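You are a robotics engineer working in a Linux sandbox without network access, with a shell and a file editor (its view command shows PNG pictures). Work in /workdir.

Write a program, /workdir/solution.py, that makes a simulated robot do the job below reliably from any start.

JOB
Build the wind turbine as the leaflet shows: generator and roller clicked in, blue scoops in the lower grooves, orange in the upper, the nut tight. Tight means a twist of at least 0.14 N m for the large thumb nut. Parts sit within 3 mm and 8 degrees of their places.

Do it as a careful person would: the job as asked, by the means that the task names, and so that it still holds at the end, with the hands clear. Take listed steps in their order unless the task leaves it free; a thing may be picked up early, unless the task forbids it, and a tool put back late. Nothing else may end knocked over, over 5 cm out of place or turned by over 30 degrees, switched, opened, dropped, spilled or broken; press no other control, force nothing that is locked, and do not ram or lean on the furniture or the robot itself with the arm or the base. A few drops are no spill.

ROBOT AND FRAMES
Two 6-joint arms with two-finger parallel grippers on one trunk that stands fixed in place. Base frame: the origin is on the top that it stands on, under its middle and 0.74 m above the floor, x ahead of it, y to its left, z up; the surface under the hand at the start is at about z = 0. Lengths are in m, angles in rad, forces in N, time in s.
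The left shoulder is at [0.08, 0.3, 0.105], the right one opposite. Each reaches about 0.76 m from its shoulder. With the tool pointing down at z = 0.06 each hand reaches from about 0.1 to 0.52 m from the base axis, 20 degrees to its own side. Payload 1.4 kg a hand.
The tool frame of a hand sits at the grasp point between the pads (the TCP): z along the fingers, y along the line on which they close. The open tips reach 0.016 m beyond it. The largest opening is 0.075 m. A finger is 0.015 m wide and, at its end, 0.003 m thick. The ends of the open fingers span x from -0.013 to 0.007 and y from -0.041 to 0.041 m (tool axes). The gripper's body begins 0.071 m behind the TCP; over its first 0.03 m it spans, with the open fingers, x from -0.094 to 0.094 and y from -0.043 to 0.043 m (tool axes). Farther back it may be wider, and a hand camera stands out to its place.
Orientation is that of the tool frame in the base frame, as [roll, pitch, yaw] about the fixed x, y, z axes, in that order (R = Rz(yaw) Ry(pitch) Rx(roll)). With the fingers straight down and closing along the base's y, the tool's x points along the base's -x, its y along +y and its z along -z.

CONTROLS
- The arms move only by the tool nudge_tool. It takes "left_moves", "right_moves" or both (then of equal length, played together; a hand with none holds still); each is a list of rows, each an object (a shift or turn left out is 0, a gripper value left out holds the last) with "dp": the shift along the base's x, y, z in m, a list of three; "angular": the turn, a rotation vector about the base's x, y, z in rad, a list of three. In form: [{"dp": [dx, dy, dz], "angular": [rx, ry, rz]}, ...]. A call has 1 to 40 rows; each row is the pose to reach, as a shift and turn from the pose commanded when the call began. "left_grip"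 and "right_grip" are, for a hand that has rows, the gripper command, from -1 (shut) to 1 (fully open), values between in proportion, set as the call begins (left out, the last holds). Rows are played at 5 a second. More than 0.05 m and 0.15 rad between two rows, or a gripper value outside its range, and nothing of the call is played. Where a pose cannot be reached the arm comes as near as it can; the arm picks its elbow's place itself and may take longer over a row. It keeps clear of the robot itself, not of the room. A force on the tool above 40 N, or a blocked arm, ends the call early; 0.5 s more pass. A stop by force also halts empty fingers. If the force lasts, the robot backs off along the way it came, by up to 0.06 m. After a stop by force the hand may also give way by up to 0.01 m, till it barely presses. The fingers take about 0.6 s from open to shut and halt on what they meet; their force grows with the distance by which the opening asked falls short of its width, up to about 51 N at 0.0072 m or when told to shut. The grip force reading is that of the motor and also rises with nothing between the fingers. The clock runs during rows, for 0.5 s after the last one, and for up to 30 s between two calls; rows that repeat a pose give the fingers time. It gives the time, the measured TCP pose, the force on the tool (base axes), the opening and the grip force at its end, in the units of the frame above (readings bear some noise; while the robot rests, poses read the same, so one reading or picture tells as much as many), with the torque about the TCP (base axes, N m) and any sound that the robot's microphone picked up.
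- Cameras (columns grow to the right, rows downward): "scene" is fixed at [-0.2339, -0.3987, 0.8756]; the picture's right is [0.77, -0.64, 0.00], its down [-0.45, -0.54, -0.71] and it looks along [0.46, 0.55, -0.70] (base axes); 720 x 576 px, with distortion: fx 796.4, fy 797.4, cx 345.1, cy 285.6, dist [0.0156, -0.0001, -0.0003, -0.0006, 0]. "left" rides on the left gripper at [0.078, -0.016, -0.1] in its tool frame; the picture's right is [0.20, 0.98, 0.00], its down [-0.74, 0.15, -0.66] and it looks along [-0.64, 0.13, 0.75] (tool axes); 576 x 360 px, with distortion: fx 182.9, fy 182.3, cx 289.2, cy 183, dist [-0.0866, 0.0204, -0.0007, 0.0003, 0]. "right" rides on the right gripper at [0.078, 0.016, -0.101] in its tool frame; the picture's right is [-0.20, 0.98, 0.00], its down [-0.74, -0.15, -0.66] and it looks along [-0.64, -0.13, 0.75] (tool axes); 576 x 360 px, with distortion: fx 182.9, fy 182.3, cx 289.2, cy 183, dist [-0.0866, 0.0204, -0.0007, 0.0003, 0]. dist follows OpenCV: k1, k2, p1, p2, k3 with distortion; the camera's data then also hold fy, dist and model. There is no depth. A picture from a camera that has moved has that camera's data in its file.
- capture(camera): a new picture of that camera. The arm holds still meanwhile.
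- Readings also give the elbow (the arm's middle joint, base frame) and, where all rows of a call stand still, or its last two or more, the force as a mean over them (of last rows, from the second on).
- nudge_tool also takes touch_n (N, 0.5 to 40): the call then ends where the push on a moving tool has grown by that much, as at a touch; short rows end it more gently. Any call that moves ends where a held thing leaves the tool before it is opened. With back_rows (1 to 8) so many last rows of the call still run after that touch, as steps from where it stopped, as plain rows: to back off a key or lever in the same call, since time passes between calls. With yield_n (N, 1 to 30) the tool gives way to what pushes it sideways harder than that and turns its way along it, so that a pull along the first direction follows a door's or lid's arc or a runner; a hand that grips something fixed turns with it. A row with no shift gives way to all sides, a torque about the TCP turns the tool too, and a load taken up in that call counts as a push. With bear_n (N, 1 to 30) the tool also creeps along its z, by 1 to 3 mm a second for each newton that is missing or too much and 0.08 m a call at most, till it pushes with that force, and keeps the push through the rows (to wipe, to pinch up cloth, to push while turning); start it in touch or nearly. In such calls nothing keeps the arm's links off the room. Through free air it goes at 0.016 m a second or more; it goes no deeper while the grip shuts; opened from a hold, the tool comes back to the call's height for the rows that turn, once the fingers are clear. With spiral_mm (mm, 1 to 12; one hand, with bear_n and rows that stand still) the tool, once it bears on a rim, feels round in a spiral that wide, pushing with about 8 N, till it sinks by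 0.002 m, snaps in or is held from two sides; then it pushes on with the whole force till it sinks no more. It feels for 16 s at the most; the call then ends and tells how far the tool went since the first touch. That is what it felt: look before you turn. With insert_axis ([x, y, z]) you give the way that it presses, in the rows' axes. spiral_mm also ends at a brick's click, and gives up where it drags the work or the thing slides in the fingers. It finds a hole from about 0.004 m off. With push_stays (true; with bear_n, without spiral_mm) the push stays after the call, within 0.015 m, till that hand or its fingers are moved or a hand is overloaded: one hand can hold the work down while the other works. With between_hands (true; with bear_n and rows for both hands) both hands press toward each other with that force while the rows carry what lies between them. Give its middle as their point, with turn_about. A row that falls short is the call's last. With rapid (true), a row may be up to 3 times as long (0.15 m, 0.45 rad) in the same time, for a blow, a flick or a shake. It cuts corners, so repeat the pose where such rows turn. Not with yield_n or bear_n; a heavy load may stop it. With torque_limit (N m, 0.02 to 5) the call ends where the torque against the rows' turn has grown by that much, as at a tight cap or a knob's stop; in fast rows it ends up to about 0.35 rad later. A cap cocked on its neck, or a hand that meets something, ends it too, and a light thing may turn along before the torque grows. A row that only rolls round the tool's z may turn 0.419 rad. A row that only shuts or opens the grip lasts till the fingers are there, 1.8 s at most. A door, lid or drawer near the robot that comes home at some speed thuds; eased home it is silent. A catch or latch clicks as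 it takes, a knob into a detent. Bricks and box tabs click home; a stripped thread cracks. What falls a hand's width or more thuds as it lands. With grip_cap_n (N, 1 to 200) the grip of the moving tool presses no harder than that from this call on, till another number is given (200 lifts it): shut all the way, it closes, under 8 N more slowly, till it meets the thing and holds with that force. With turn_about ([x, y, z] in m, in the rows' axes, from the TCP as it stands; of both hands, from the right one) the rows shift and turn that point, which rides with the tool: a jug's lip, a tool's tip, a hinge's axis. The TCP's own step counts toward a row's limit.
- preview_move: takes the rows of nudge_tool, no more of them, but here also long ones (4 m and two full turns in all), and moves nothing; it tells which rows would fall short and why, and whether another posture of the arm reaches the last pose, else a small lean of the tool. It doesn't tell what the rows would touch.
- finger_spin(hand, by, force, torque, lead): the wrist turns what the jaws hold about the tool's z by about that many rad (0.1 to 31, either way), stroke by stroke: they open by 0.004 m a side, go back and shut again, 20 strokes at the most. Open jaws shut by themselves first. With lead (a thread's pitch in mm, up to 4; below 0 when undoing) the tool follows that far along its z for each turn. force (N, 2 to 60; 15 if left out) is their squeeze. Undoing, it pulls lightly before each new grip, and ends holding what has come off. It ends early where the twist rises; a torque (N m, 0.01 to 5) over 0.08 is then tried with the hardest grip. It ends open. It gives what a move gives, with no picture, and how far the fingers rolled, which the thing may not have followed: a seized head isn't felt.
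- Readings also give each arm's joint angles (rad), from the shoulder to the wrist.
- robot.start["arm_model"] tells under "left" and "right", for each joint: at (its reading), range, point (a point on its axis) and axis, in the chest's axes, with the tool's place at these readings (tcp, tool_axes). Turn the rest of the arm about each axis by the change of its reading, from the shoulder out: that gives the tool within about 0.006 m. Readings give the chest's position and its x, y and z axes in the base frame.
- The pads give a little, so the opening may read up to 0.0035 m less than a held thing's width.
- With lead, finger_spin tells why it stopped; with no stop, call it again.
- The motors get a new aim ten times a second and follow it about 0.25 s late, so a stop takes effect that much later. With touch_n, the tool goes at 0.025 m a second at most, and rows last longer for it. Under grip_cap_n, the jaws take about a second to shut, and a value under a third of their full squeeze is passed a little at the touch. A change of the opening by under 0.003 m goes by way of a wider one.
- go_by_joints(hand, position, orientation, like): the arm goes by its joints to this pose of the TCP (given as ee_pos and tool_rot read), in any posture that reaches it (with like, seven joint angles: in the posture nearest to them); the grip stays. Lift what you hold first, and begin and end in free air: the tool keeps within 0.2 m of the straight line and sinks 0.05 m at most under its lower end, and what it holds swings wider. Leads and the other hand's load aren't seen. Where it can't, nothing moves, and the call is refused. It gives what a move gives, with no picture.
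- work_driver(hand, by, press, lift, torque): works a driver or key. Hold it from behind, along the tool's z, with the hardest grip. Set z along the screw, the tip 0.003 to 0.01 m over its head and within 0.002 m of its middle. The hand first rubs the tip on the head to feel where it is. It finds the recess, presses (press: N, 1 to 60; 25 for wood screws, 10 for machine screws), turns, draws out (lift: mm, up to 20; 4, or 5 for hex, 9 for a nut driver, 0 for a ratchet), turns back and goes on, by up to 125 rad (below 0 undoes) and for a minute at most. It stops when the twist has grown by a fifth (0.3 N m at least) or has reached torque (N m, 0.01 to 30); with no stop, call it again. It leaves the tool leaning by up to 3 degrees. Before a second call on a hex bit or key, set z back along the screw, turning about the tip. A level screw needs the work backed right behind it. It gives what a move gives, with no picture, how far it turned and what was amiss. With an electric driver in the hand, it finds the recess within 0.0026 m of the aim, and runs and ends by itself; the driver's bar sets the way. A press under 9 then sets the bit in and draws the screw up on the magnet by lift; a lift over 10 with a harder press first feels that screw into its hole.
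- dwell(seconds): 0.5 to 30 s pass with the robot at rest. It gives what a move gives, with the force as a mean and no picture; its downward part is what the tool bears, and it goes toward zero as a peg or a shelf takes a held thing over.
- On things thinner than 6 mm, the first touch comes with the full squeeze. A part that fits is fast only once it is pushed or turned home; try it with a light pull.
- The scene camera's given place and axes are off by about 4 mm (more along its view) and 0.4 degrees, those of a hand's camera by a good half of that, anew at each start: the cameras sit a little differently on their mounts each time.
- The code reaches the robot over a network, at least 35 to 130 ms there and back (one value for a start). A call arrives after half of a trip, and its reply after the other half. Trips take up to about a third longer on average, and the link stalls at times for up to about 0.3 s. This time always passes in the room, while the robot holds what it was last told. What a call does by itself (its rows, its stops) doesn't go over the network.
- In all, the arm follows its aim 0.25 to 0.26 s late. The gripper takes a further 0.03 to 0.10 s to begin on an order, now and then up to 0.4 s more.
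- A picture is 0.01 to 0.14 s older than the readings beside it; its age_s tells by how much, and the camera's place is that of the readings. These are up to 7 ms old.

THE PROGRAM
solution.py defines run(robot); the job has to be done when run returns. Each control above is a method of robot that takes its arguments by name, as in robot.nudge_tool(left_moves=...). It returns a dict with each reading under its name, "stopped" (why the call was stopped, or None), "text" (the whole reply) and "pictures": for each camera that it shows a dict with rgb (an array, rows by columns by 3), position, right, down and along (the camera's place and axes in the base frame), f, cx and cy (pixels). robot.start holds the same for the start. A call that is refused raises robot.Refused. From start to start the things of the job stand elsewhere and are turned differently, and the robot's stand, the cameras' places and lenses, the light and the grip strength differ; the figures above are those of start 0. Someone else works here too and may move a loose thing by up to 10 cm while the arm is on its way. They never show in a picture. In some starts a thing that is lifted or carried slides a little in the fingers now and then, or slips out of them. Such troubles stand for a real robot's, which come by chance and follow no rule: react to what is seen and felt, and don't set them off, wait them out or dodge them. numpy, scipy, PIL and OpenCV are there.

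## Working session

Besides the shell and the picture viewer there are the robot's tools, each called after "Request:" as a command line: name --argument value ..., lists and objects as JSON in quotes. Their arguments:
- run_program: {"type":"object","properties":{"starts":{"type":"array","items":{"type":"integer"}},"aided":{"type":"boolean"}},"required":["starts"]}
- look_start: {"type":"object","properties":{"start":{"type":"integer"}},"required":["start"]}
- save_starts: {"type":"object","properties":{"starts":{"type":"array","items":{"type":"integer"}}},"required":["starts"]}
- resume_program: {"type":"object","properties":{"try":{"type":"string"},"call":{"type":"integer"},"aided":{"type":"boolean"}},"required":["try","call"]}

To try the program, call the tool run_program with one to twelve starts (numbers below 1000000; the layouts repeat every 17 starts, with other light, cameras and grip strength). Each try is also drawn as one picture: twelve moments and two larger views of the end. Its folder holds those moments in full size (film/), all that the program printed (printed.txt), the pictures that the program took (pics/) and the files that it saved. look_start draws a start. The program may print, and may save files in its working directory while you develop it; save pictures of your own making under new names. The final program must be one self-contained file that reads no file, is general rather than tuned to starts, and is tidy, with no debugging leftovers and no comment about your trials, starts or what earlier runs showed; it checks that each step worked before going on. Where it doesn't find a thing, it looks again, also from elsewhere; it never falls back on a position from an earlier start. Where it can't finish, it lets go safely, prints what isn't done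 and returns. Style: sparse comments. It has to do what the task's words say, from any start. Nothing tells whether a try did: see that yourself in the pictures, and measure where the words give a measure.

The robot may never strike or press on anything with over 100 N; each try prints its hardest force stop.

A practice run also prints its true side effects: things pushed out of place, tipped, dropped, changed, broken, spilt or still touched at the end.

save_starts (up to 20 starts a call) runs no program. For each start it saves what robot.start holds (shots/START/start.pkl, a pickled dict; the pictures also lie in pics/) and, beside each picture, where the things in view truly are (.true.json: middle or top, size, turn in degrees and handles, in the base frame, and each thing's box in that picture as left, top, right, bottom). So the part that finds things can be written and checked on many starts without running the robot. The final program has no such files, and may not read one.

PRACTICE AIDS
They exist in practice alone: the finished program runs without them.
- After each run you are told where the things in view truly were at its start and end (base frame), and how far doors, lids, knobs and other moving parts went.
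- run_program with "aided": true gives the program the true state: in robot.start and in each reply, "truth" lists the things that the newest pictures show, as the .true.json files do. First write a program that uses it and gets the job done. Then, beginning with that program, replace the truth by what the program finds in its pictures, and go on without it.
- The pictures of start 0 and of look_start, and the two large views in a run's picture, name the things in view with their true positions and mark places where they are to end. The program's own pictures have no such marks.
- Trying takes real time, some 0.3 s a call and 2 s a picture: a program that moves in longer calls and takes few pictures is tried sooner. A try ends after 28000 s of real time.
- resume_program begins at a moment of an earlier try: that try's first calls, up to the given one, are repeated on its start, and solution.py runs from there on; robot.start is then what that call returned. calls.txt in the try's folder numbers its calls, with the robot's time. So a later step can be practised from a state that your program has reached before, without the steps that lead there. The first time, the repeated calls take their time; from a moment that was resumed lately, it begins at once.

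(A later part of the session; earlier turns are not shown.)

```bash
cd /workdir && cat dev/f_arm.py dev/h_plan.py
```

```text
from e_find import *


# ------------------------------------------------------------- moving arms

class Setback(Exception):
    """A step did not work out."""


class Unseen(Setback):
    """A thing has been looked for from everywhere."""


class Slipped(Setback):
    """A part has left the fingers."""


WIDEST = 0.075


class Arm:
    def __init__(self, cell, hand):
        self.cell, self.hand, self.calibrated, self.surveys = cell, hand, False, 0
        self.parked, self.goal, self.shunned = False, None, []
        self.held, self.held_gap, self.opening, self.stopover = None, 0.0, WIDEST, None
        self.slack = np.array([2, 3.7, 4.5, 10, 11.5, 11.5]) * 1e-3
        self.aim = self.reading = self.pose_in(cell.robot.start)
        self.tool = Tool(hand, inverse(hand, self.reading))
        self.camera = Node(camera_mount(hand), self.tool)
        self.fingers = [Node(Pose(), self.tool, kind) for kind in ('finger+', 'finger-')]
        self.palm, self.links, self.fittings = Node(Pose(), self.tool, 'palm'), Node(Pose()), Node(Pose(), self.tool)
        cell.belief.assume(self.tool, np.diag(Tool.VARIANCE)).assume(self.camera, doubt(1.8, 2, 0.25, 0.25))
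        self.read(cell.robot.start)

    def pose_in(self, reply):
        turn = Rotation.from_euler('xyz', reply[self.hand + '_tool_rot'])
        return Pose(reply[self.hand + '_ee_pos'], turn.as_matrix())

    def read(self, reply):
        self.reading, self.gap = self.pose_in(reply), reply[self.hand + '_finger_gap']
        self.joints = list(reply[self.hand + '_joint angles'])
        self.force, self.torque = (np.array(reply[self.hand + key]) for key in ('_contact_force', '_wrist_torque'))
        self.cell.belief.fade(self.tool, self.tool.follow(inverse(self.hand, self.reading)), Tool.VARIANCE)
        for finger, side in zip(self.fingers, (1, -1)):
            finger.state = Pose((0, side * self.gap / 2, 0))
        self.links.state, self.links.shape = self.tool.seat, Shape(Balls(*link_balls(self.hand, self.tool.angles)))
        centres, radii = hand_balls(self.hand, round(self.gap / MM))
        behind = centres[:, 2] < -0.06
        self.fittings.shape = Shape(Balls(centres[behind], radii[behind] + 5 * MM))

    def rows(self, aims):
        steps = [aim.minus(self.aim) for aim in aims]
        return {self.hand + '_moves': [{'dp': step[:3].tolist(), 'angular': step[3:].tolist()} for step in steps]}

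    def play(self, aims, gap=None, **options):
        """Sends the aims as rows; gives the last reply."""
        aims = [row for start, aim in zip([self.aim, *aims], aims) for row in self.ramp(aim, 0.24, start)]
        self.parked = False
        if gap is not None:
            options[self.hand + '_grip'] = float(np.clip(2 * gap / WIDEST - 1, -1, 1))
        for first in range(0, len(aims), 40):
            batch = aims[first:first + 40]
            reply = self.cell.take(self.cell.robot.nudge_tool(**self.rows(batch), **options))
            if reply['stopped'] or 'out of reach' in reply['text']:
                self.aim = self.reading
                break
            self.aim = batch[-1]
        self.check_hold()
        return reply

    def inch(self, shift=(0, 0, 0)):
        """A tiny step to an absolute aim, which the arm keeps more closely than a row."""
        robot, aim = self.cell.robot, self.aim.shifted(shift)
        try:
            reply = robot.go_by_joints(hand=self.hand, position=aim.p.tolist(), like=self.joints,
                                       orientation=Rotation.from_matrix(aim.R).as_euler('xyz').tolist())
        except robot.Refused:
            reply = robot.nudge_tool(**self.rows([aim]))
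        self.cell.take(reply)
        self.aim = self.reading if reply['stopped'] else aim
        self.check_hold()

    def check_hold(self):
        """After a slip the fingers open on the spot, as they may have shut on a thinner end of the part."""
        if self.held and self.gap < max(self.held_gap - 5 * MM, 1.2 * MM):
            part, self.held = self.held, None
            self.cell.lost.append(Node(on_table(part.world), None, part.kind))
            self.grip(self.held_gap + 8 * MM)
            raise Slipped(f'the {part.kind} slipped out of the fingers')

    def ramp(self, aim, speed, start=None):
        """Aims along a straight line."""
        start = start or self.aim
        step = aim.minus(start)
        rows = int(max(norm(step[:3]) / (0.2 * speed), norm(step[3:]) / 0.14)) + 1
        return [start.plus(step * (i + 1) / rows) for i in range(rows)]

    def grip(self, gap, force=200):
        self.play([self.aim] * (3 if gap else 5), gap, grip_cap_n=force)

    def aim_for(self, pose):
        angles = self.tool.angles_for(pose)
        if self.tool.room(angles) < -0.02:
            raise Setback('a pose is out of reach')
        return self.tool.reading_at(angles)

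    def lag(self):
        return inverse(self.hand, self.aim) - self.tool.q

    def slide(self, pose, speed=0.06):
        """A straight move. Each joint's aim leads by the slack that friction takes up."""
        goal, lag = inverse(self.hand, self.aim_for(pose)), np.clip(self.lag(), -1.6 * self.slack, 1.6 * self.slack)
        way = np.tanh((goal - self.tool.q) / 0.002)
        lead = lag + (self.slack * way - lag * np.abs(way)) * np.where(lag * np.sign(way) > self.slack / 2, 0.4, 1)
        start, aim = (forward(self.hand, angles + lead)[0] for angles in (self.tool.q, goal))
        return self.play(self.ramp(aim, speed, start) + [aim])

    def sink(self, point, goal, steer_above=0.0, press=5.0):
        """Steers a point of the tool down to a goal by millimetres. At a touch it eases off and ends."""
        forces, leads = [], []
        for count in range(25):
            miss = goal - self.tool.world(point)
            if miss[2] > -0.5 * MM:
                break
            self.inch(np.r_[np.clip(0.65 * miss[:2], -2 * MM, 2 * MM) * (-miss[2] > steer_above), -MM])
            forces.append(self.force[2])
            leads.append(self.aim.p - self.reading.p)
            strain = leads[-1] - np.median(leads[:4], axis=0)
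            if forces[-1] > min(max(forces[:4]), 10) + press or count > 3 and norm(strain) > (1.5 + 0.4 * press) * MM:
                self.inch(-0.8 * strain)
                break
        debug('   sink', *forces)

    def rise(self):
        """Straight up over everything, leaning outward as the wrist demands."""
        pose, across = self.tool.world, self.tool.axes[1]
        lean = 0.5 + self.tool.angles[1:4].sum()
        self.slide(pose.plus(np.r_[max(0.265 - pose.p[2], 0) * UP, -max(lean, 0) * across]), 0.12)

    def lift(self, height, speed=0.03):
        """Straight up by this much; where the wrist is at its end, the hand leans outward a little."""
        poses = [self.tool.world.plus(np.r_[height * UP, -lean * self.tool.axes[1]]) for lean in np.arange(8) * 0.02]
        self.slide(max(poses, key=lambda pose: min(self.tool.room(self.tool.angles_for(pose)), -0.01)), speed)

    def clearance(self, postures, obstacles, gap=None, load=None):
        """Least distance of the arm and its load from the obstacles in each posture."""
        hand, radii = hand_balls(self.hand, round((self.gap if gap is None else gap) / MM))
        if load is not None:
            hand, radii = np.vstack([hand, load]), np.r_[radii, np.zeros(len(load))]
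        centres, own = [], []
        for angles in postures:
            links, link_radii = link_balls(self.hand, angles)
            balls = forward(self.hand, angles)[0](hand)
            own.append(np.min(Balls(links[:7], link_radii[:7] - 5 * MM).distance(balls) - radii))
            centres.append(np.vstack([links[3:], balls]))
        radii = np.tile(np.r_[link_radii[3:], radii], len(postures))
        centres = self.tool.seat(np.vstack(centres))
        distance = centres[:, 2] + np.where(radii < 5 * MM, 0.012, 0)
        for thing in obstacles:
            near = np.flatnonzero(norm(centres - thing.world(thing.shape.middle)) < thing.shape.size + radii + 0.05)
            for solid in thing.shape.solids if len(near) else ():
                distance[near] = np.minimum(distance[near], solid.distance(thing.world.local(centres[near])))
        return np.minimum((distance - radii).reshape(len(postures), -1).min(1), own)

    def can_take(self, pose, margin, gap=None):
        angles = self.tool.angles_for(pose)
        return self.tool.room(angles) > 0.02 and self.clearance([angles], self.cell.obstacles(self), gap)[0] > margin

    def would_go(self, pose):
        """Whether the robot, which keeps well clear of itself, would go straight to this pose."""
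        return 'fall short' not in self.cell.robot.preview_move(**self.rows([self.aim_for(pose)]))['text']

    def dislike(self, pose):
        """An added cost for poses like those at which something has gone wrong."""
        widths = (0.05, 0.05, 0.2, 0.45, 0.45, 0.45)
        return sum(5 * np.exp(-norm(pose.minus(other) / widths) ** 2) for other in self.shunned)

    def load(self):
        return self.held.state(skin(self.held.kind)) if self.held else None

    def posture(self, bearing, reach, height, tilt, swivel=0.0):
        spot = arm_root(self.hand) * (1, 1, 0) + polar(bearing, reach, height)
        return inverse(self.hand, Pose(spot, hand_rotation(bearing, tilt) @ rot_z(-swivel)))

    def stops_near(self, angles, scattered):
        """Postures by way of which this one may be left or reached, with so many scattered round it."""
        pose = self.tool.pose_at(angles)
        shifts = [*np.outer((0.03, 0.07, 0.12), UP), *polar(pose.yaw + np.arange(8) * np.pi / 4, 0.07, 0.03)]
        stops = [self.tool.angles_for(pose.shifted(shift)) for shift in shifts]
        stops += [self.posture(angles[0], *stop, angles[5] * share) for stop in STOPS for share in (0, 1)]
        for batch in angles + np.random.default_rng(0).normal(0, 0.22, (scattered, 8, 6)):
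            free = self.clearance(batch, self.cell.obstacles(self), load=self.load())
            stops.append(batch[np.argmax(np.minimum(free, [self.tool.room(q) for q in batch]))])
        return [q for q in stops if self.tool.room(q) > 0.02]

    def route(self, goal):
        """Postures that lead to the goal clear of everything known."""
        start, obstacles, load = self.tool.angles, self.cell.obstacles(self), self.load()
        ends = [self.tool.pose_at(angles) for angles in (start, goal)]
        at_ends = self.clearance([start, goal], obstacles, load=load)
        for margin, flare, scattered in ROUTINGS if self.calibrated else WARY_ROUTINGS:
            stops = [start, goal] + self.stops_near(start, scattered) + self.stops_near(goal, scattered)
            lengths = cdist(stops * JOINT_WEIGHTS, stops * JOINT_WEIGHTS) + 0.03
            costs, clear = lengths.copy(), set()
            while True:
                before = dijkstra(costs, indices=1, return_predecessors=True)[1]
                if before[0] < 0:
                    break
                path = [0]
                while path[-1] != 1:
                    path.append(before[path[-1]])
                for i, j in set(zip(path, path[1:])) - clear:
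                    between = np.linspace(stops[i], stops[j], int(lengths[i, j] / 0.008))
                    spots = np.array([self.tool.pose_at(angles).p for angles in between])
                    eased = [min(room, 0.7 * room) - MM + flare * np.maximum(norm(spots - end.p) - 0.025, 0)
                             for room, end in zip(at_ends, ends)]
                    if np.any(self.clearance(between, obstacles, load=load) < np.minimum(margin, np.minimum(*eased))):
                        costs[i, j] = costs[j, i] = np.inf
                        break
                    clear.add((i, j))
                else:
                    return [stops[i] for i in path]
        raise Setback('there is no free way for the arm')

    def leg(self, start, end):
        """Aims from one posture to another, the closer together the nearer the arm is to something."""
        shares = np.linspace(0, 1, int(norm((end - start) * JOINT_WEIGHTS) / 0.006) + 2)
        postures = start + shares[:, None] * (end - start)
        poses = [forward(self.hand, angles)[0] for angles in postures]
        steps = np.array([later.minus(earlier) for earlier, later in zip(poses, poses[1:])])
        way = np.r_[0, np.cumsum(np.maximum(norm(steps[:, :3]), 0.3 * norm(steps[:, 3:])))]
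        stride = np.clip(0.7 * self.clearance(postures, self.cell.obstacles(self), load=self.load()), 6 * MM, 0.04)
        stride[[0, -1]] = np.minimum(stride[[0, -1]], 0.02)
        stride = (stride + 0.35 * np.abs(way[:, None] - way)).min(1)
        rows = np.r_[0, np.cumsum(np.diff(way) / stride[1:])]
        shares = np.interp(np.linspace(0, rows[-1], int(rows[-1]) + 2)[1:], rows, shares)
        return [self.tool.reading_at(start + share * (end - start)) for share in shares]

    def go_to(self, posture):
        """Goes to a posture by a free way."""
        if self.tool.room(posture) < 0:
            raise Setback('a pose is out of reach')
        path = self.route(posture)
        aims = self.ramp(self.tool.reading_at(path[0]), 0.1)
        for start, end in zip(path, path[1:]):
            aims += self.leg(start, end)
        reply = self.play(aims + aims[-1:] * 2)
        if reply['stopped'] or norm(self.tool.world.p - self.tool.pose_at(posture).p) > 0.025:
            raise Setback(f'the {self.hand} arm stopped short')
        self.slack += 0.1 * (np.abs(self.lag()) - self.slack) * (np.abs(path[-1] - path[-2]) > 0.05)

    def travel(self, pose):
        self.goal = pose
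        try:
            self.go_to(self.tool.angles_for(pose))
        except Setback as trouble:
            if not isinstance(trouble, Slipped):
                self.shun()
            raise

    def shun(self):
        self.shunned.append(self.goal)


JOINT_WEIGHTS = np.array([0.35, 0.35, 0.3, 0.22, 0.2, 0.2])
STOPS = ((0.2, 0.14, 0.1), (0.24, 0.27, 0.5), (0.36, 0.28, 0.55), (0.33, 0.15, 0.25))
# Tries at a route: its margin, how fast that grows from a cramped end, and how many postures are scattered.
ROUTINGS = (0.025, 0.3, 0), (0.012, 0.15, 0), (0.012, 0.1, 25), (0.007, 0.04, 25)
WARY_ROUTINGS = (0.05, 0.2, 0), (0.03, 0.1, 0), (0.025, 0.1, 25)
from g_cell import *


# --------------------------------------------------------- choosing grasps

# Width between the pads and height of the finger tips on the part (mm); squeeze (N); leans of the hand (degrees),
# the best first; and leans that are good enough to move the part on the table.
Hold = collections.namedtuple('Hold', 'width tip squeeze tilts spare_tilts')
HOLDS = {
    'generator': Hold(28, 12, 40, (0, 10, 20), (35, 50)),
    'roller': Hold(14, 2, 40, (10, 0, 20), (35, 50)),
    'bearing': Hold(22, 1, 25, (45, 40, 35), (30, 25, 10, 0)),
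    'wheel': Hold(56, 1.5, 25, (45, 40, 35), (30, 25, 10, 0)),
    'plate': Hold(18, 43, 40, (37, 42, 20), (0, 55)),
    'blue': Hold(2, 42, 30, (30, 7, 40, 20, 0), (50, 60)),
    'orange': Hold(2, 42, 30, (30, 40, 20, 10, 0), (50, 60)),
    'disc': Hold(18, 4, 40, (22, 30, 38), (10, 0)),
    'nut': Hold(30, 2.5, 25, (25, 32, 40), (10, 0)),
    'scoop across': Hold(36, 36, 20, (), ()),
    'scoop endwise': Hold(52, 26, 20, (), ()),
}
PINCH = np.array([0, 0, 0.012])
Plan = collections.namedtuple('Plan', 'cost part arm grasp spot', defaults=[None] * 3)


def grasp_pose(point, yaw, tilt):
    """The tool's pose that has the lowest point of the finger tips at this point of a part."""
    R = hand_rotation(yaw, tilt)
    forward_by = min(7, 1 + tilt / DEG / 7)
    return Pose(point - R @ (forward_by, 0, 16) * MM + (7 - forward_by) * MM * np.sin(tilt) * UP, R)


def grasps(kind):
    """Ways to hold a part as (cost, the tool's pose in the part's frame)."""
    hold = HOLDS[kind]
    for rank, tilt in enumerate(np.array(hold.tilts + hold.spare_tilts) * DEG):
        spare = 7 * (rank >= len(hold.tilts))
        if kind in SCOOPS:
            for arc, side in itertools.product(np.linspace(-45, 45, 7) * DEG, (-1, 1)):
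                yaw = arc + side * np.pi / 2
                pinch = polar(arc, 15.4, hold.tip) + polar(yaw, 5.5 * tilt - 3.6)
                yield 0.3 * rank + arc ** 2 + spare, grasp_pose(pinch * MM, yaw, tilt)
        else:
            for yaw in np.arange(0, 120, 15) * DEG if kind == 'plate' else (0,):
                yield 0.5 * rank + spare, grasp_pose(hold.tip * MM * UP, yaw, tilt)


def lies(part):
    return part.world.lean > 35 * DEG


def held_as(part, grasp):
    if part.kind in SCOOPS and lies(part):
        return 'scoop endwise' if abs(grasp.R[2, 1]) > 0.7 else 'scoop across'
    return part.kind


def side_grasps(part):
    """Ways to hold a lying part: across its axis and, a scoop, also by its ends."""
    pinches = [((0, 0, HOLDS[part.kind].tip + 4.5), 0)]
    if part.kind in SCOOPS:
        walls = [point for point in polar(np.array([-1.2, 0, 1.2]), 15, 26) if part.world.R[2, 0] * (point[0] - 9) > 0]
        pinches = [((4.5, 0, 40.5), 0), ((4.5, 0, 14), 0)] + [(point, np.pi / 2) for point in walls]
    for (pinch, yaw), side, tilt in itertools.product(pinches, (0, np.pi), (-40, -32, -20, 0, 25, 40, 48)):
        R = hand_rotation(heading(part.world.R[:, 2]) + yaw + side, tilt * DEG)
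        if not yaw or abs(tilt) < 30:
            yield part.world.inv() @ Pose(part.world(MM * np.array(pinch)) - R @ PINCH, R)


def seated(kind, grasp):
    """The grasp once the pads have shut: they tip a scoop's curved wall a little outward."""
    pinch = grasp(PINCH)
    tip = np.cross(unit(pinch * (1, 1, 0)), UP) * (2 * DEG if kind in SCOOPS else 0)
    return Pose(pinch, rot_exp(tip)) @ Pose(-pinch) @ grasp


def turns(kind):
    """Turns about its axis that leave a part as it was."""
    yaws = (0,) if kind in SCOOPS else THIRDS if kind == 'plate' else np.arange(0, 360, 12) * DEG
    return [upright((0, 0, 0), yaw) for yaw in yaws]


def open_gap(kind):
    return min((HOLDS[kind].width + 16) * MM, WIDEST)


def release_gap(kind):
    return (HOLDS[kind].width + 8) * MM


def hover_height(kind):
    return SHAPES[kind].height + (12 - HOLDS[kind].tip) * MM


def effort(arm, poses, rises, obstacles, gap, slack=1.0):
    """How awkward each tool pose is, taken at each of these heights above it; infinite where it can't be taken."""
    postures = [[arm.tool.angles_for(pose.raised(dz)) for dz in rises] for pose in poses]
    room = np.array([min(map(arm.tool.room, column)) for column in postures])
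    costs, within = np.full(len(poses), np.inf), np.flatnonzero(room > 0.04 * slack)
    if len(within):
        free = arm.clearance([q for i in within for q in postures[i]], obstacles, gap).reshape(len(within), -1).min(1)
        twisted = np.array([[*postures[i][0][4:], 15 * poses[i].R[2, 1]] for i in within])
        costs[within] = 0.1 / room[within] + 8 * MM / np.clip(free, MM, 0.03) + 0.15 * norm(twisted) ** 2
        costs[within] += np.where(free > 2.5 * MM * slack, [arm.dislike(poses[i]) for i in within], np.inf)
    return costs


def easiest(arm, places, holds, rises, obstacles, gap):
    """For each grasp, the least effort among these poses of the part, and the number of that pose."""
    poses = [place @ grasp for grasp in holds for place in places]
    costs = effort(arm, poses, rises, obstacles, gap).reshape(len(holds), -1)
    return costs.min(1), costs.argmin(1)


def free_spots(cell, kind, without, count=10):
    """Places on the table that have room for a part and lie well within the reach of the building arm."""
    root = arm_root(cell.arms[0].hand) * (1, 1, 0)
    spots = root + polar(np.arange(-80, 81, 5)[:, None] * DEG, np.arange(0.22, 0.47, 0.03), 0.01).reshape(-1, 3)
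    room = np.min([solid.distance(thing.world.local(spots)) for thing in cell.fixtures + cell.bounds + cell.things()
                   if thing is not without for solid in thing.shape.solids], axis=0) - SHAPES[kind].radius
    merit = np.where(room > 0.015, np.minimum(room, 0.06) - 0.1 * norm(spots - cell.base.world.p), -np.inf)
    chosen = []
    while len(chosen) < count and np.isfinite(merit.max()):
        chosen.append(spots[merit.argmax()] * (1, 1, 0))
        merit[norm(spots - chosen[-1]) < 0.08] = -np.inf
    return chosen


def standing(kind, spots):
    """Different poses of a part on these spots."""
    span = 360 if kind in SCOOPS else 120 if kind == 'plate' else 1
    return [upright(spot, yaw) for spot in spots for yaw in np.arange(0, span, 30) * DEG]


def table_efforts(arm, part, poses, holds):
    """The least effort for each pose of a part on the table and each grasp, and the turn that goes with it."""
    kind, obstacles = part.kind, [thing for thing in arm.cell.obstacles() if thing is not part]
    results = [easiest(arm, [pose @ turn for turn in turns(kind)], holds,
                       np.linspace(min(pose.p[2], 5 * MM), hover_height(kind), 3), obstacles, open_gap(kind))
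               for pose in poses]
    return np.array([costs for costs, _ in results]), np.array([turn for _, turn in results])


def cheapest(plans):
    return min(plans, key=lambda plan: plan.cost)


def plan_righting(cell, part):
    """The easiest way to stand a lying part up, or else to lay it where that can be done next."""
    kind, root = part.kind, arm_root(cell.arms[0].hand)
    if kind in (*SCOOPS, 'roller') and part.world.R[:2, 2] @ (part.world.p - root)[:2] > 0:
        part.state = part.state @ Pose(part.shape.height * UP, rot_x(np.pi))
    stood = rot_y(-part.world.lean) @ rot_z(-heading(part.world.R[:, 2])) @ part.world.R
    leans = {0: 0, 90: 8} if kind in SCOOPS else {0: 0, 12: 1, 24: 3, 90: 8}
    poses, pose_costs = [part.world], [np.inf]
    for spot, lean, yaw in itertools.product(free_spots(cell, kind, part, 6), leans, np.arange(-6, 6) * np.pi / 6):
        poses.append(resting(kind, spot, rot_z(heading(root - spot) + yaw) @ rot_y(lean * DEG) @ stood))
        pose_costs.append(leans[lean] + 2 * abs(yaw) * (lean == 90) + 2 * norm(spot - part.world.p))
    ways = list(itertools.product(cell.arms, side_grasps(part)))
    setting = (3 * MM, hover_height(kind)), [thing for thing in cell.obstacles() if thing is not part]
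    efforts = np.array([effort(arm, [pose @ grasp for pose in poses], *setting, open_gap(held_as(part, grasp)))
                        + 1.5 * cell.arms.index(arm) for arm, grasp in ways])
    lying = np.array([pose.lean > 35 * DEG for pose in poses])
    onward = (efforts + np.where(lying, np.inf, efforts + pose_costs).min(1, keepdims=True)).min(0)
    totals = efforts[:, :1] + efforts + pose_costs + np.where(lying, onward, 0)
    way, end = np.unravel_index(totals.argmin(), totals.shape)
    return Plan(totals.min(), part, *ways[way], poses[end])


def plan_relay(arm, part, poses, onward_costs):
    """The easiest way for an arm to move a standing part to one of these poses."""
    own_costs, holds = zip(*grasps(part.kind))
    (costs,), (turn,) = table_efforts(arm, part, [part.world], holds)
    if not poses or np.isinf(costs.min()):
        return Plan(np.inf, part)
    firsts = np.argsort(costs + 0.3 * np.minimum(own_costs, 2))[:3]
    totals = table_efforts(arm, part, poses, [holds[i] for i in firsts])[0] + costs[firsts]
    totals += (onward_costs + 2 * norm([pose.p - part.world.p for pose in poses]))[:, None]
    spot, first = np.unravel_index(totals.argmin(), totals.shape)
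    return Plan(totals.min(), part, arm, turns(part.kind)[turn[firsts[first]]] @ holds[firsts[first]], poses[spot])


def plan_clearing(cell, part):
    """The easiest way to take a close neighbour away from a part that is hemmed in."""
    plans, middle = [Plan(np.inf, part)], part.world(part.shape.middle)
    for other in cell.loose:
        between = norm(other.world.p - middle) - other.shape.radius
        if other is not part and not lies(other) and between < 0.08:
            spots = [s for s in free_spots(cell, other.kind, other) if norm(s - middle) > other.shape.radius + 0.1]
            plans += [plan_relay(arm, other, standing(other.kind, spots), 100 * between) for arm in cell.arms]
    return cheapest(plans)


def plan_fetch(cell, kind, holds, later_costs):
    """The easiest way to get a part into the building hand: at once, or by way of a spot on the table."""
    builder, plans, finals = cell.arms[0], [], np.argsort(later_costs)[:2]
    parts = [part for part in cell.loose if part.kind == kind]
    for part in parts:
        if lies(part):
            return plan_righting(cell, part)
        (costs,), (turn,) = table_efforts(builder, part, [part.world], holds)
        best = np.argmin(costs + later_costs)
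        plans.append(Plan((costs + later_costs)[best], part, builder, turns(kind)[turn[best]] @ holds[best]))
    for (arm, detour), part in itertools.product(zip(cell.arms, (3, 6)), parts):
        if cheapest(plans).cost < later_costs.min() + detour + 1.5:
            break
        poses = standing(kind, free_spots(cell, kind, part))
        if poses:
            onward = table_efforts(builder, part, poses, [holds[i] for i in finals])[0] + later_costs[finals]
            plans.append(plan_relay(arm, part, poses, onward.min(1) + detour))
    return cheapest(plans)
```

```bash
cd /workdir && grep -v "sink\|found" runs/063_start185/v.txt | sed -n '/SAVED s7/,/SAVED s8/p' | cut -c1-170 | head -80; echo ------; grep -v "sink\|found" runs/063_start197/v.txt | sed -n '/SAVED s1 /,/SAVED s2/p' | cut -c1-170 | head -50
```

```text
SAVED s7 at call 394 t472.6
plan blue 9.3 left [623.  15.] tilt 60 arc 28 spot [437.  36.   0.]
  [399 t483.6] every row is in reach
closed [ 4.14  1.43 -2.11] gap 4.9
plan blue 3.3 left [437.  35.] tilt 7 arc 18 spot None
  [433 t537.1] every row is in reach
closed [-0.24  0.36  0.64] gap 4.2
[450] blue lined off -0.9 1.1 12.4 | err 0.3 -0.4 -0 | foot 73 tilt 1 (0.7) | F 5.7 2 2.4
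[461] blue entered off 0.3 -0.1 5.4 | err 0.3 0.4 -1.1 | foot 66 tilt 1 (1.0) | F -4.4 0.8 1.7
[464] blue lined off 2.2 0.6 13.8 | err 0.4 -0 -0.7 | foot 74 tilt 1 (1.2) | F -6.3 -0.3 -3.3
[476] blue entered off 1.5 0.5 4.9 | err 0.9 0.9 -0.5 | foot 66 tilt 1 (0.6) | F -0.2 -0.5 4.1
[479] blue lined off -1.6 0.2 12.9 | err 0.5 0.3 -0.5 | foot 73 tilt 1 (0.8) | F 6.3 0.2 3.2
[490] blue entered off -0.4 -1.1 5.2 | err 0.6 1 -0.3 | foot 66 tilt 1 (1.1) | F -5.2 -0.5 -2.4
[493] blue lined off -1.4 0 12.8 | err 1.2 0.2 -0.7 | foot 74 tilt 1 (0.2) | F -6.2 -1.2 -3.1
[504] blue entered off 0.2 1.4 3.8 | err 0.1 0.6 -0.6 | foot 64 tilt 2 (0.7) | F -0.6 -0.2 0
[507] blue lined off -1.1 0.3 12.1 | err 0.5 -0 -0.4 | foot 73 tilt 1 (0.4) | F 6.1 1.6 2.6
[519] blue entered off -0.1 -0.9 4.8 | err 0.4 0.8 -0.7 | foot 66 tilt 1 (0.8) | F -4.9 -0.4 0.2
[522] blue lined off 2 0.2 13.3 | err 0.6 0.5 -0.1 | foot 74 tilt 1 (1.5) | F -6.6 0 -3.2
[534] blue entered off 1 -0.5 4.9 | err 0.9 -0.3 -0.5 | foot 66 tilt 1 (1.2) | F 4.4 0.6 6.6
[537] blue lined off -2.4 0.6 12.9 | err 1.2 0.2 -0.6 | foot 73 tilt 2 (0.8) | F 6.8 -1.1 2.7
[549] blue entered off -1.7 0.2 4.7 | err 1.1 -0.2 -0.7 | foot 66 tilt 2 (0.5) | F 5 0.3 6.2
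[552] blue lined off 0.1 0.5 14 | err 0.9 -0.1 -0.5 | foot 75 tilt 2 (0.7) | F 0.6 0.4 1.6
[564] blue entered off 0 -0.1 4.9 | err 1.1 0.4 -0.5 | foot 66 tilt 2 (0.5) | F 0.3 1 4.6
[568] blue lined off 1.1 1.7 13 | err 1.1 1.2 -1.4 | foot 73 tilt 4 (0.3) | F -5.2 -1.8 -2.8
[579] blue entered off 2 1.6 5 | err 1.2 1.1 -1.5 | foot 65 tilt 5 (0.2) | F 3.2 -0.5 4.9
[583] blue lined off 1.4 -0 12.8 | err 1 2.1 -0.7 | foot 73 tilt 5 (1.3) | F -6.1 -1.7 -3.6
[593] blue entered off 0.5 -1.4 5.1 | err 0.6 0.8 -1.5 | foot 65 tilt 4 (2.3) | F -4.5 -0.3 -4
[596] blue lined off 3.5 -4.1 13.7 | err 2.3 1.4 -0.9 | foot 73 tilt 6 (0.1) | F -6.3 -1.4 -3.3
[608] blue entered off 2 0.9 5.5 | err 2 1.4 -1 | foot 65 tilt 6 (0.4) | F 5 -0.3 7
[612] blue lined off 1.3 1.5 12.2 | err 0.8 2.3 -1.3 | foot 72 tilt 5 (1.4) | F -5.6 -0.6 -3.3
[618] blue entered off 0.4 -0.4 7.1 | err 0.4 1.3 -1.5 | foot 67 tilt 5 (2.2) | F -4.5 1.1 -4.2
  [635 t716.8] look (385, 413) 0.8s ODD blue(-0 1.3 0 2.6)
Trying again: the blue did not go in.
plan blue 4.3 left [135.  93.] tilt 0 arc 53 spot None
  [639 t721.5] look (1003, 1100) 4.0s ODD roller(-0.1 0.4 -0.2)
  [640 t721.5] every row is in reach
closed [-0.04  1.09  0.05] gap 5.0
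slid blue 13.0 19.0 [ 3.34 -1.36  1.02  1.61  3.98  0.34]
[657] blue lined off -0.4 -0.2 11.7 | err 0.5 0.1 -0.7 | foot 73 tilt 1 (0.5) | F 5.7 0.8 2.1
[668] blue entered off 0.6 0.3 4.6 | err 0.4 0.5 -0.9 | foot 66 tilt 1 (0.8) | F -1.5 -0.3 3.1
[671] blue lined off 0.2 0.5 12.3 | err 0.8 0.9 -1.1 | foot 73 tilt 1 (0.9) | F -4.8 -1.1 -3.3
[687] blue entered off 0.9 1.1 -1.5 | err 1 0.5 -0.9 | foot 60 tilt 0 (0.7) | F 0.8 0.3 4.8
[688] blue trued off 0.8 0.6 1.9 | err 0.2 -0.3 -0.6 | foot 63 tilt 1 (1.0) | F 6.5 0.8 2.6
[689] blue trued off 1.2 -0.3 0.9 | err 0.4 -0.4 -1.5 | foot 62 tilt 0 (0.8) | F -5.3 -0.3 -3
[690] blue trued off 0.6 -0.2 1.1 | err 0.5 -0.8 -1.3 | foot 62 tilt 1 (0.9) | F -6.2 0.2 -2.3
let go blue False [-0.07 -0.05 -0.03 -0.03 -0.28  2.81]
askew 2 3.6
[695] done blue est 26.4 13.9 60.5 lean -0.5 -0.2 | err 0.6 -0.4 -0.5 | z 61 113 yaw 30.0 tilt 0
SAVED s8 at call 695 t782.8
------
SAVED s1 at call 57 t84.7
plan roller 7.3 left [454. -90.] tilt 35 arc 36 spot [336. -29.   0.]
  [62 t92.4] every row is in reach
closed [ 1.52 -0.35 -0.65] gap 12.7
plan roller 2.4 left [337. -29.] tilt 10 arc -168 spot None
  [94 t128.2] every row is in reach
  [97 t132.9] look (674, 697) 0.6s ODD generator(-0.3 -1.3 0.5)
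closed [ 2.23  0.31 -0.07] gap 12.2
  [104 t140.6] look (642, 702) 0.4s ODD roller(-2.8 1.8 -1.9 tilt 1/0.5)
  [107 t144.4] look (1702, 1845) 1.3s ODD roller(-1.6 2 -1.9 tilt 0/0.7)
  [109 t147.2] look (713, 855) 0.9s ODD roller(-1.3 2.4 -1.9)
[109] roller lined off -0.1 0.8 16.2 | err -1.1 3.3 -1.9 | foot 61 tilt 0 (0.3) | F 4.1 -4.7 1.4
[124] roller entered off 0.8 -1 5.1 | err -1.3 2.6 -3 | foot 51 tilt 1 (0.4) | F -2.1 1.3 3
  [127 t162.3] look (724, 848) 1.3s ODD roller(-1.4 1.6 -2.5 tilt 1/0.2)
[127] roller lined off -0.2 -1 16.6 | err -1.2 2.6 -2.5 | foot 62 tilt 1 (0.2) | F -6 3 -3.2
[142] roller entered off 0.7 -0.9 5.6 | err -1.2 2.7 -2.5 | foot 51 tilt 1 (0.6) | F -0.8 1.5 2.9
  [145 t177.6] look (718, 853) 0.6s ODD roller(-1.8 1.8 -2)
[145] roller lined off -1.6 2.2 15 | err -1.6 2.8 -2 | foot 60 tilt 0 (0.5) | F 4.8 -4 0.6
[159] roller entered off 0.1 0.6 5.5 | err -1.8 3.1 -2.6 | foot 51 tilt 0 (0.8) | F 2 -1.6 5
  [162 t192.1] look (719, 853) 1.2s ODD roller(-1.9 1.8 -2.6)
[162] roller lined off 0.3 0.2 15.5 | err -1.7 2.7 -2.6 | foot 61 tilt 0 (0.4) | F -0.9 -1.3 -3.3
[179] roller entered off 0.9 0.4 5.2 | err -1.1 3 -2.8 | foot 51 tilt 0 (0.4) | F -1 -1.4 4.4
  [182 t208.9] look (716, 849) 0.7s ODD roller(-1.3 2.2 -1.8)
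[182] roller lined off -0.1 1.7 16.2 | err -1.1 3.2 -1.8 | foot 61 tilt 0 (0.6) | F 1.2 0.9 -3.8
[199] roller entered off -0.6 -0.4 5.3 | err -1.6 3.1 -2.7 | foot 51 tilt 0 (0.5) | F -0.3 0.4 4.3
  [202 t225.8] look (700, 849) 1.2s ODD roller(-1.2 2.4 -2.4)
[202] roller lined off -1 -0.1 15.6 | err -1 3.4 -2.4 | foot 61 tilt 0 (0.5) | F 0.9 -0.5 -3.8
[219] roller entered off -1.2 -1.5 5.2 | err -1.1 3 -2.7 | foot 51 tilt 0 (0.6) | F 1 0 4.9
  [222 t242.6] look (706, 849) 3.2s ODD roller(-1.6 1.9 -1.6)
[222] roller lined off -0.4 0.4 16.4 | err -1.4 2.9 -1.6 | foot 61 tilt 0 (0.3) | F -0.9 -1.4 -2.6
[239] roller entered off 0.5 1.6 5 | err -1.5 3.1 -3 | foot 51 tilt 0 (0.3) | F 0 -0.2 4.1
  [242 t260.5] look (688, 852) 0.4s ODD roller(-1.7 1.4 -2.2)
[242] roller lined off -0.5 0.9 15.7 | err -1.5 2.3 -2.2 | foot 61 tilt 0 (0.5) | F -1.3 2.5 -2.5
[259] roller entered off -0.4 -0.3 5 | err -2.3 3.2 -2.9 | foot 51 tilt 0 (0.7) | F 2.9 -2.2 7.6
  [262 t277.0] look (726, 862) 0.5s ODD roller(-1.7 1.5 -2.6)
[262] roller lined off 1.4 -2 17.3 | err -1.5 2.4 -2.6 | foot 62 tilt 0 (0.3) | F -3.4 3.9 -2.8
[278] roller entered off 1.2 -1.7 5.3 | err -1.7 2.7 -2.7 | foot 51 tilt 0 (0.6) | F 4.5 -2.9 7.9
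  [281 t293.0] look (699, 851) 1.3s ODD roller(-1.7 1.4 -1.5)
[281] roller lined off -2.6 1.9 15.4 | err -1.5 2.4 -1.5 | foot 60 tilt 0 (0.5) | F 4.7 -6 1
[299] roller entered off -1.3 2.7 -0.5 | err -1.2 3.1 -2.4 | foot 45 tilt 0 (0.9) | F -0.4 0.3 2.8
  [304 t314.7] heard: snap
[304] roller pressed off 0 0 0 | err 0.1 -0.5 1.1 | foot 42 tilt 0 (0.3) | F 0.1 -1.2 -0.5
let go roller False [ 0.02 -0.13 -0.23  0.01 -0.01 -0.  ]
[308] done roller est 0.1 -35.6 42.9 lean 0.1 -0.3 | err 0.1 -0.7 0.8 | z 42 54 yaw -38.0 tilt 0
SAVED s2 at call 308 t317.7
```

```bash
cd /workdir && cat dev/c_vision.py
```

```text
from b_shapes import *


# ------------------------------------------------------------------ vision

def twists_about(points, axes):
    """Motions (shift at the origin, turn) of unit turns about these axes, one a column."""
    return np.hstack([np.cross(points, axes), axes]).T


class Node:
    """A frame within its parent's frame; one of a kind has that kind's shape."""

    def __init__(self, pose, parent=None, kind=None):
        self.state, self.parent, self.kind, self.shape = pose, parent, kind, SHAPES.get(kind)

    @property
    def world(self):
        return self.parent.world @ self.state if self.parent else self.state

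    def chain(self):
        return [self] + (self.parent.chain() if self.parent else [])

    def correct(self, state, step):
        self.state = state.plus(step)

    def twists(self):
        axes = self.parent.world.R if self.parent else np.eye(3)
        return np.hstack([np.vstack([axes, 0 * axes]), twists_about(self.world.p, axes.T)])


def doubt(xy, z=0.01, lean=0.01, yaw=0.01):
    """Covariance of a pose from standard deviations in mm and degrees."""
    return np.diag(np.square([xy * MM, xy * MM, z * MM, lean * DEG, lean * DEG, yaw * DEG]))


def camera_pose(picture):
    u, _, vt = np.linalg.svd(np.array([picture['right'], picture['down'], picture['along']]).T)
    return Pose(picture['position'], u @ vt)


class View:
    """A white-balanced picture in opponent colours, with its lens and its camera's frame."""

    def __init__(self, picture, node):
        self.node = node
        self.focal = np.array([picture['f'], picture.get('fy', picture['f'])])
        self.centre = np.array([picture['cx'], picture['cy']])
        self.dist = np.array(picture.get('dist', np.zeros(5)), float)
        rgb = np.asarray(picture['rgb'], np.float32)
        coarse = cv2.resize(rgb, None, fx=0.125, fy=0.125, interpolation=cv2.INTER_AREA).reshape(-1, 3)
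        coarse = coarse[coarse.mean(1) >= 0.7 * np.percentile(coarse.mean(1), 70)]
        tint = np.median(coarse / (coarse.mean(1, keepdims=True) + 1e-3), axis=0)
        self.image = cv2.transform(rgb, OPPONENT * np.float32(140 / np.median(coarse.mean(1)) / tint))
        self.limits = np.array(rgb.shape[1::-1]) - 1

    def project(self, points):
        q = self.node.world.local(points)
        z = np.maximum(q[..., 2], 0.3 * norm(q) + 1e-9)
        x, y = q[..., 0] / z, q[..., 1] / z
        k1, k2, p1, p2, k3 = self.dist
        rr = x * x + y * y
        k = 1 + rr * (k1 + rr * (k2 + rr * k3))
        return np.stack([x * k + 2 * p1 * x * y + p2 * (rr + 2 * x * x),
                         y * k + p1 * (rr + 2 * y * y) + 2 * p2 * x * y], -1) * self.focal + self.centre

    def rays(self, pixels):
        flat = cv2.undistortPointsIter(((pixels - self.centre) / self.focal).reshape(-1, 1, 2), np.eye(3), self.dist,
                                       None, None, (cv2.TERM_CRITERIA_COUNT, 12, 0))[:, 0]
        return unit(np.c_[flat, np.ones(len(flat))]) @ self.node.world.R.T

    def inside(self, pixels, margin=2.0):
        return np.all((pixels >= margin) & (pixels <= self.limits - margin), axis=-1)

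    def scale(self, point):
        """Length that one pixel covers at this point."""
        return max(self.node.world.local(point)[2], 0.03) / self.focal[0]


def sample(image, pixels, method=cv2.INTER_LINEAR):
    flat = np.asarray(pixels, np.float32).reshape(-1, 2)
    padded = np.zeros((len(flat) // 1024 + 1, 1024, 2), np.float32)
    padded.reshape(-1, 2)[:len(flat)] = flat
    values = cv2.remap(image, padded, None, method, borderMode=cv2.BORDER_REPLICATE)
    return values.reshape(-1, *image.shape[2:])[:len(flat)].reshape(pixels.shape[:-1] + image.shape[2:])


def cast(things, eye, rays):
    """Distance to the first of the things that each ray meets, and the paint there."""
    depth, paint = np.full(len(rays), np.inf), np.zeros(len(rays), int)
    for thing in things:
        pose = thing.world
        middle = pose(thing.shape.middle) - eye
        along = np.maximum(rays @ middle, 0)
        near = np.flatnonzero(middle @ middle - along ** 2 < thing.shape.size ** 2)
        own_eye, own_rays = pose.local(eye), rays[near] @ pose.R
        for solid in thing.shape.solids if len(near) else ():
            t = solid.depth(own_eye, own_rays)
            closer = t < depth[near]
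            depth[near[closer]], paint[near[closer]] = t[closer], solid.paint
    return depth, paint


EDGE_NOISE = 0.5


class Outline:
    """The visible edges of a thing in a view, each with the likeliest steps in colour across it."""

    def __init__(self, view, thing, scene, reach):
        self.view, self.thing, self.count, self.found = view, thing, 0, 0
        pose, eye = thing.world, view.node.world.p
        step = 3 * view.scale(pose(thing.shape.middle))
        curves = [c for solid in thing.shape.solids for c in solid.curves(pose.local(eye), step)]
        if not curves:
            return
        points, tangents, outs = (np.vstack(part) for part in zip(*curves))
        pixels = view.project(pose(points))
        keep = np.flatnonzero(view.inside(pixels, 3))
        sight = pose(points[keep] + 0.2 * MM * outs[keep]) - eye
        keep = keep[cast(scene, eye, unit(sight))[0] > norm(sight) - 0.1 * MM]
        if not len(keep):
            return
        pixels = pixels[keep]
        along = unit(view.project(pose(points[keep] + 0.1 * MM * tangents[keep])) - pixels)
        across = along[:, ::-1] * (1, -1)
        paints = cast(scene, eye, view.rays(np.vstack([pixels - across, pixels + across])))[1].reshape(2, -1)
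        change = SHADES[paints[1]] - SHADES[paints[0]]
        coloured = norm(change[:, 1:]) > 20
        shiny = (paints == PAINT['steel']).any(0) & (np.abs(change[:, 0]) < 65) & ~coloured
        good = (paints[0] != paints[1]) & (coloured | shiny | (np.abs(change[:, 0]) > 30))
        good &= (paints != PAINT['unknown']).all(0)
        good &= (paints != PAINT['print']).all(0) | (paints == PAINT['black']).any(0)
        if not good.any():
            return
        change[shiny, 0] = 45
        probe = change * np.where(coloured[:, None], (0.01, 1, 1), (1, 0, 0))
        probe = (probe / np.maximum(np.sum(probe * change, 1, keepdims=True), 1))[good]
        self.index = keep[good]
        self.points, self.across, self.count = points[keep[good]], across[good], int(good.sum())
        beside = view.project(pose(self.points + MM * outs[keep[good]])) - pixels[good]
        self.outward = np.sign(np.sum(beside * self.across, 1))
        offsets = np.arange(-reach - 1, reach + 1.01, 0.5)
        grid = pixels[good, None] + offsets[:, None] * self.across[:, None]
        strip = sample(view.image, np.array([grid + k * along[good, None] for k in (-1, 0, 1)]), cv2.INTER_CUBIC)
        strip = strip.mean(0)
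        dimmed_by = SHADES[paints[:, good], 0].min(0) / np.maximum(strip[..., 0].min(1), 1) * coloured[good]
        profile = np.einsum('nkc,nc,n->nk', strip, probe, np.clip(dimmed_by, 1, 2.2))
        slope = (profile[:, 3:] + profile[:, 2:-1] - profile[:, 1:-2] - profile[:, :-3]) / 2
        slope = np.where(shiny[good, None], np.abs(slope), slope)
        before, here, after = slope[:, :-2], slope[:, 1:-1], slope[:, 2:]
        strength = np.where((here >= before) & (here > after) & (here > 0.06), here, 0)
        where = offsets[2:-3] + 0.25 + 0.25 * (after - before) / np.maximum(2 * here - before - after, 1e-6)
        best = np.argsort(-strength, axis=1)[:, :3]
        strength = np.take_along_axis(strength, best, 1)
        self.contrast, self.strength = strength, strength / np.maximum(strength[:, :1], 0.2)
        self.steps = np.take_along_axis(where, best, 1) + np.sum(pixels[good] * self.across, 1, keepdims=True)

    def misfit(self, slack):
        """Misses (pixels), their weights, and their gradients for a motion of the thing."""
        points = self.thing.world(self.points)
        seen = np.sum(self.view.project(points + 1e-5 * np.eye(4, 3)[:, None]) * self.across, -1)
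        misses = seen[3][:, None] - self.steps
        trust = self.strength ** 2 / (1 + (misses / slack) ** 2) ** 2
        rows, pick = np.arange(self.count), trust.argmax(1)
        self.miss, self.weight = misses[rows, pick], trust[rows, pick]
        self.found = int(np.sum((np.abs(self.miss) < 1.0) & (self.weight > 0)))
        self.evidence = np.sum(np.minimum(self.contrast[rows, pick], 0.3) / (1 + (self.miss / 0.8) ** 4))
        gradient = (seen[:3] - seen[3]).T / 1e-5
        return self.miss, self.weight, np.hstack([gradient, np.cross(points, gradient)])

    def information(self, slack):
        """Normal equations for a motion of the thing against the camera; the last column is their right side."""
        miss, weight, gradient = self.misfit(slack)
        J = np.hstack([gradient, miss[:, None], self.across, self.outward[:, None]])
        A = J.T @ (J * weight[:, None]) / EDGE_NOISE ** 2
        # A whole outline may lie a little off or look a little too wide; that is eliminated here.
        rides_along = self.view.node.parent and self.thing.parent is self.view.node.parent
        bias = np.square((0.3, 0.3, 0.6) if rides_along else (0.15, 0.15, 0.15))
        return A[:6, :7] - A[:6, 7:] @ np.linalg.solve(A[7:, 7:] + np.diag(1 / bias), A[7:, :7])


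def matched(outlines, thing=None):
    """How many edge points were found, and how many should show."""
    own = [o for o in outlines if thing is None or o.thing is thing]
    return sum(o.found for o in own), sum(o.count for o in own)


def agrees(outlines, thing, share):
    """Whether this share of the thing's edges was found, or too little of it shows to tell."""
    found, count = matched(outlines, thing)
    return count < 10 or found >= share * count


class Belief:
    """One Gaussian over the errors of many frames."""

    def __init__(self):
        self.slots, self.cov = {}, np.zeros((0, 0))

    def assume(self, node, cov):
        if node not in self.slots:
            self.slots[node] = slice(len(self.cov), len(self.cov) + len(cov))
            self.cov = np.pad(self.cov, (0, len(cov)))
        self.cov[self.slots[node]] = self.cov[:, self.slots[node]] = 0
        return self.loosen(node, cov)

    def loosen(self, node, cov):
        if node.kind in ROUND:
            spin = np.r_[0, 0, 0, node.state.R[:, 2]]
            cov = (np.eye(6) - np.outer(spin, spin)) @ cov @ (np.eye(6) - np.outer(spin, spin))
        self.cov[self.slots[node], self.slots[node]] += cov
        return self

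    def forget_all_but(self, things, kinds):
        """Drops the frames of these kinds that are no longer among the things."""
        kept = {node: slot for node, slot in self.slots.items() if node.kind not in kinds or node in things}
        index = np.r_[tuple(kept.values())]
        self.cov = self.cov[np.ix_(index, index)]
        self.slots = {node: slice(*np.searchsorted(index, (slot.start, slot.stop))) for node, slot in kept.items()}

    def fade(self, node, keep, variance):
        """Keeps a share of each of the node's errors and makes the rest unknown again."""
        self.cov[self.slots[node]] *= keep[:, None]
        self.cov[:, self.slots[node]] *= keep
        self.loosen(node, np.diag(variance * (1 - keep ** 2)))
        node.correct(node.state * keep, 0)

    def attach(self, node, parent, keep):
        """Makes the node ride with a new parent. The matrix keep maps its errors to those that remain."""
        motion = self.twists(node) - self.twists(parent)
        node.state, node.parent = parent.world.inv() @ node.world, parent
        change = np.eye(len(self.cov))
        change[self.slots[node]] = keep @ np.linalg.solve(node.twists(), motion)
        self.cov = change @ self.cov @ change.T
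        return self

    def snapshot(self):
        return {node: node.state for node in self.slots}, self.cov.copy()

    def restore(self, snapshot):
        self.apply(snapshot[0], np.zeros(len(self.cov)))
        self.cov = snapshot[1].copy()

    def apply(self, states, step):
        for node, slot in self.slots.items():
            node.correct(states[node], step[slot])

    def twists(self, node):
        T = np.zeros((6, len(self.cov)))
        for link in node.chain():
            if link in self.slots:
                T[:, self.slots[link]] = link.twists()
        return T

    def fit(self, sightings, reaches, guess=0):
        """Moves the frames till the outlines match. A sighting is (view, things to match, all that may hide them)."""
        states, prior = self.snapshot()
        step, outlines = np.zeros(len(prior)) + guess, []
        self.apply(states, step)
        for reach in reaches:
            outlines = [Outline(view, thing, scene, reach) for view, things, scene in sightings for thing in things]
            outlines = [o for o in outlines if o.count]
            for slack in (0.7, 0.45, 0.3):
                H, g = np.zeros_like(prior), np.zeros(len(prior))
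                for outline in outlines:
                    A = outline.information(max(slack * reach, 0.9))
                    T = self.twists(outline.thing) - self.twists(outline.view.node)
                    H += T.T @ A[:, :6] @ T
                    g += T.T @ A[:, 6]
                cov = np.linalg.solve(np.eye(len(prior)) + prior @ H, prior)
                self.cov, step = (cov + cov.T) / 2, cov @ (H @ step - g)
                self.apply(states, step)
        return outlines
```

```bash
cd /workdir && cat tmp/mont.py; ls runs/063_start197/v0*.jpg | sed -n 1,40p; cat tmp/t63.py
```

```text
import sys,glob
from PIL import Image,ImageDraw
run=sorted(glob.glob(f'/workdir/runs/{sys.argv[1]}*'))[0];ns=sys.argv[2:];C=min(len(ns),3)
have=[int(f[-10:-6]) for f in glob.glob(run+'/v*_h.jpg')];S=420
o=Image.new('RGB',(S*C,S*((len(ns)+2)//3)))
for k,n in enumerate(ns):
    n=min(have,key=lambda h:abs(h-int(n)))
    a=Image.open(f'{run}/v{n:04d}_h.jpg');o.paste(a.crop((390,260,770,640)).resize((S,S),Image.LANCZOS),(k%3*S,k//3*S));ImageDraw.Draw(o).text((k%3*S+4,k//3*S+4),str(n),fill='yellow')
o.save('/workdir/tmp/a.png')
runs/063_start197/v0002_s.jpg
runs/063_start197/v0008_s.jpg
runs/063_start197/v0010_s.jpg
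runs/063_start197/v0011_h.jpg
runs/063_start197/v0013_s.jpg
runs/063_start197/v0014_h.jpg
runs/063_start197/v0016_s.jpg
runs/063_start197/v0017_h.jpg
runs/063_start197/v0022_h.jpg
runs/063_start197/v0022_s.jpg
runs/063_start197/v0026_h.jpg
runs/063_start197/v0033_h.jpg
runs/063_start197/v0036_h.jpg
runs/063_start197/v0036_s.jpg
runs/063_start197/v0038_h.jpg
runs/063_start197/v0057_h.jpg
runs/063_start197/v0057_s.jpg
runs/063_start197/v0061_h.jpg
runs/063_start197/v0061_s.jpg
runs/063_start197/v0065_h.jpg
runs/063_start197/v0072_h.jpg
runs/063_start197/v0075_h.jpg
runs/063_start197/v0075_s.jpg
runs/063_start197/v0089_h.jpg
runs/063_start197/v0093_h.jpg
runs/063_start197/v0093_s.jpg
runs/063_start197/v0097_h.jpg
runs/063_start197/v0104_h.jpg
runs/063_start197/v0107_h.jpg
runs/063_start197/v0107_s.jpg
runs/063_start197/v0109_h.jpg
runs/063_start197/v0127_h.jpg
runs/063_start197/v0145_h.jpg
runs/063_start197/v0162_h.jpg
runs/063_start197/v0182_h.jpg
runs/063_start197/v0202_h.jpg
runs/063_start197/v0222_h.jpg
runs/063_start197/v0242_h.jpg
runs/063_start197/v0262_h.jpg
runs/063_start197/v0281_h.jpg
import sys,os;sys.path.insert(0,'/workdir/dev');os.chdir('/workdir/tmp/f')
from x_dev import *
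import x_dev,io
run,k,N=sys.argv[1],int(sys.argv[2]),int(sys.argv[3])
out=sys.stdout
def update(self,views,reaches=(5,3,2)):
    if self.robot.n==N:
        things,before=self.things(),self.belief.snapshot();ims=[]
        for R in (None,reaches,WIDE):
            if R: o=self.belief.fit(self.sightings(views,things),R)
            else:
                o=[Outline(views[0],t,self.scene(views[0]),5) for t in things];o=[x for x in o if x.count];[x.misfit(1) for x in o]
            print(R,[(x.thing.kind,x.found,x.count,round(float(np.median(x.contrast[:,0])),2)) for x in o],file=out)
            ims.append(overlay(views[0],o,4)[::-1,::-1][520:1280,780:1540]);self.belief.restore(before)
        cv2.imwrite('/workdir/tmp/'+sys.argv[4]+'.png',cv2.resize(np.hstack(ims)[...,::-1],None,fx=.6,fy=.6,interpolation=cv2.INTER_AREA));raise EOFError
    return x_dev._update(self,views,reaches)
Cell.update=update
n=pickle.load(open(f'/workdir/runs/{run}/state_s{k}.pkl','rb'))[1]
with contextlib.redirect_stdout(io.StringIO()):
    cell=load(Replay(run,n),f'{run}/state_s{k}')
    try: persist(cell,Step(cell,*LEAFLET[k]).run)
    except (EOFError,Setback) as e: print(e,file=out)
```

```bash
cd /workdir && python3 tmp/mont.py 063_start197 65 72 93 97 104 109 && python3 tmp/t63.py 063_start197 1 104 b
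```

```text
None [('base', 59, 108, 0.23), ('generator', 7, 39, 0.2), ('blue', 12, 12, 0.16), ('blue', 195, 233, 0.17), ('orange', 80, 103, 0.25), ('nut', 33, 76, 0.18), ('orange', 22, 22, 0.32), ('blue', 96, 109, 0.29), ('roller', 1, 27, 0.08)]
(10, 5, 3, 2) [('base', 108, 109, 0.23), ('generator', 22, 40, 0.2), ('blue', 12, 12, 0.16), ('blue', 208, 233, 0.17), ('orange', 92, 102, 0.24), ('nut', 74, 76, 0.18), ('orange', 21, 22, 0.28), ('blue', 106, 108, 0.28), ('roller', 3, 22, 0.0)]
(10, 5, 3, 2) [('base', 108, 109, 0.23), ('generator', 22, 40, 0.2), ('blue', 12, 12, 0.16), ('blue', 208, 233, 0.17), ('orange', 92, 102, 0.24), ('nut', 74, 76, 0.18), ('orange', 21, 22, 0.28), ('blue', 106, 108, 0.28), ('roller', 3, 22, 0.0)]
```

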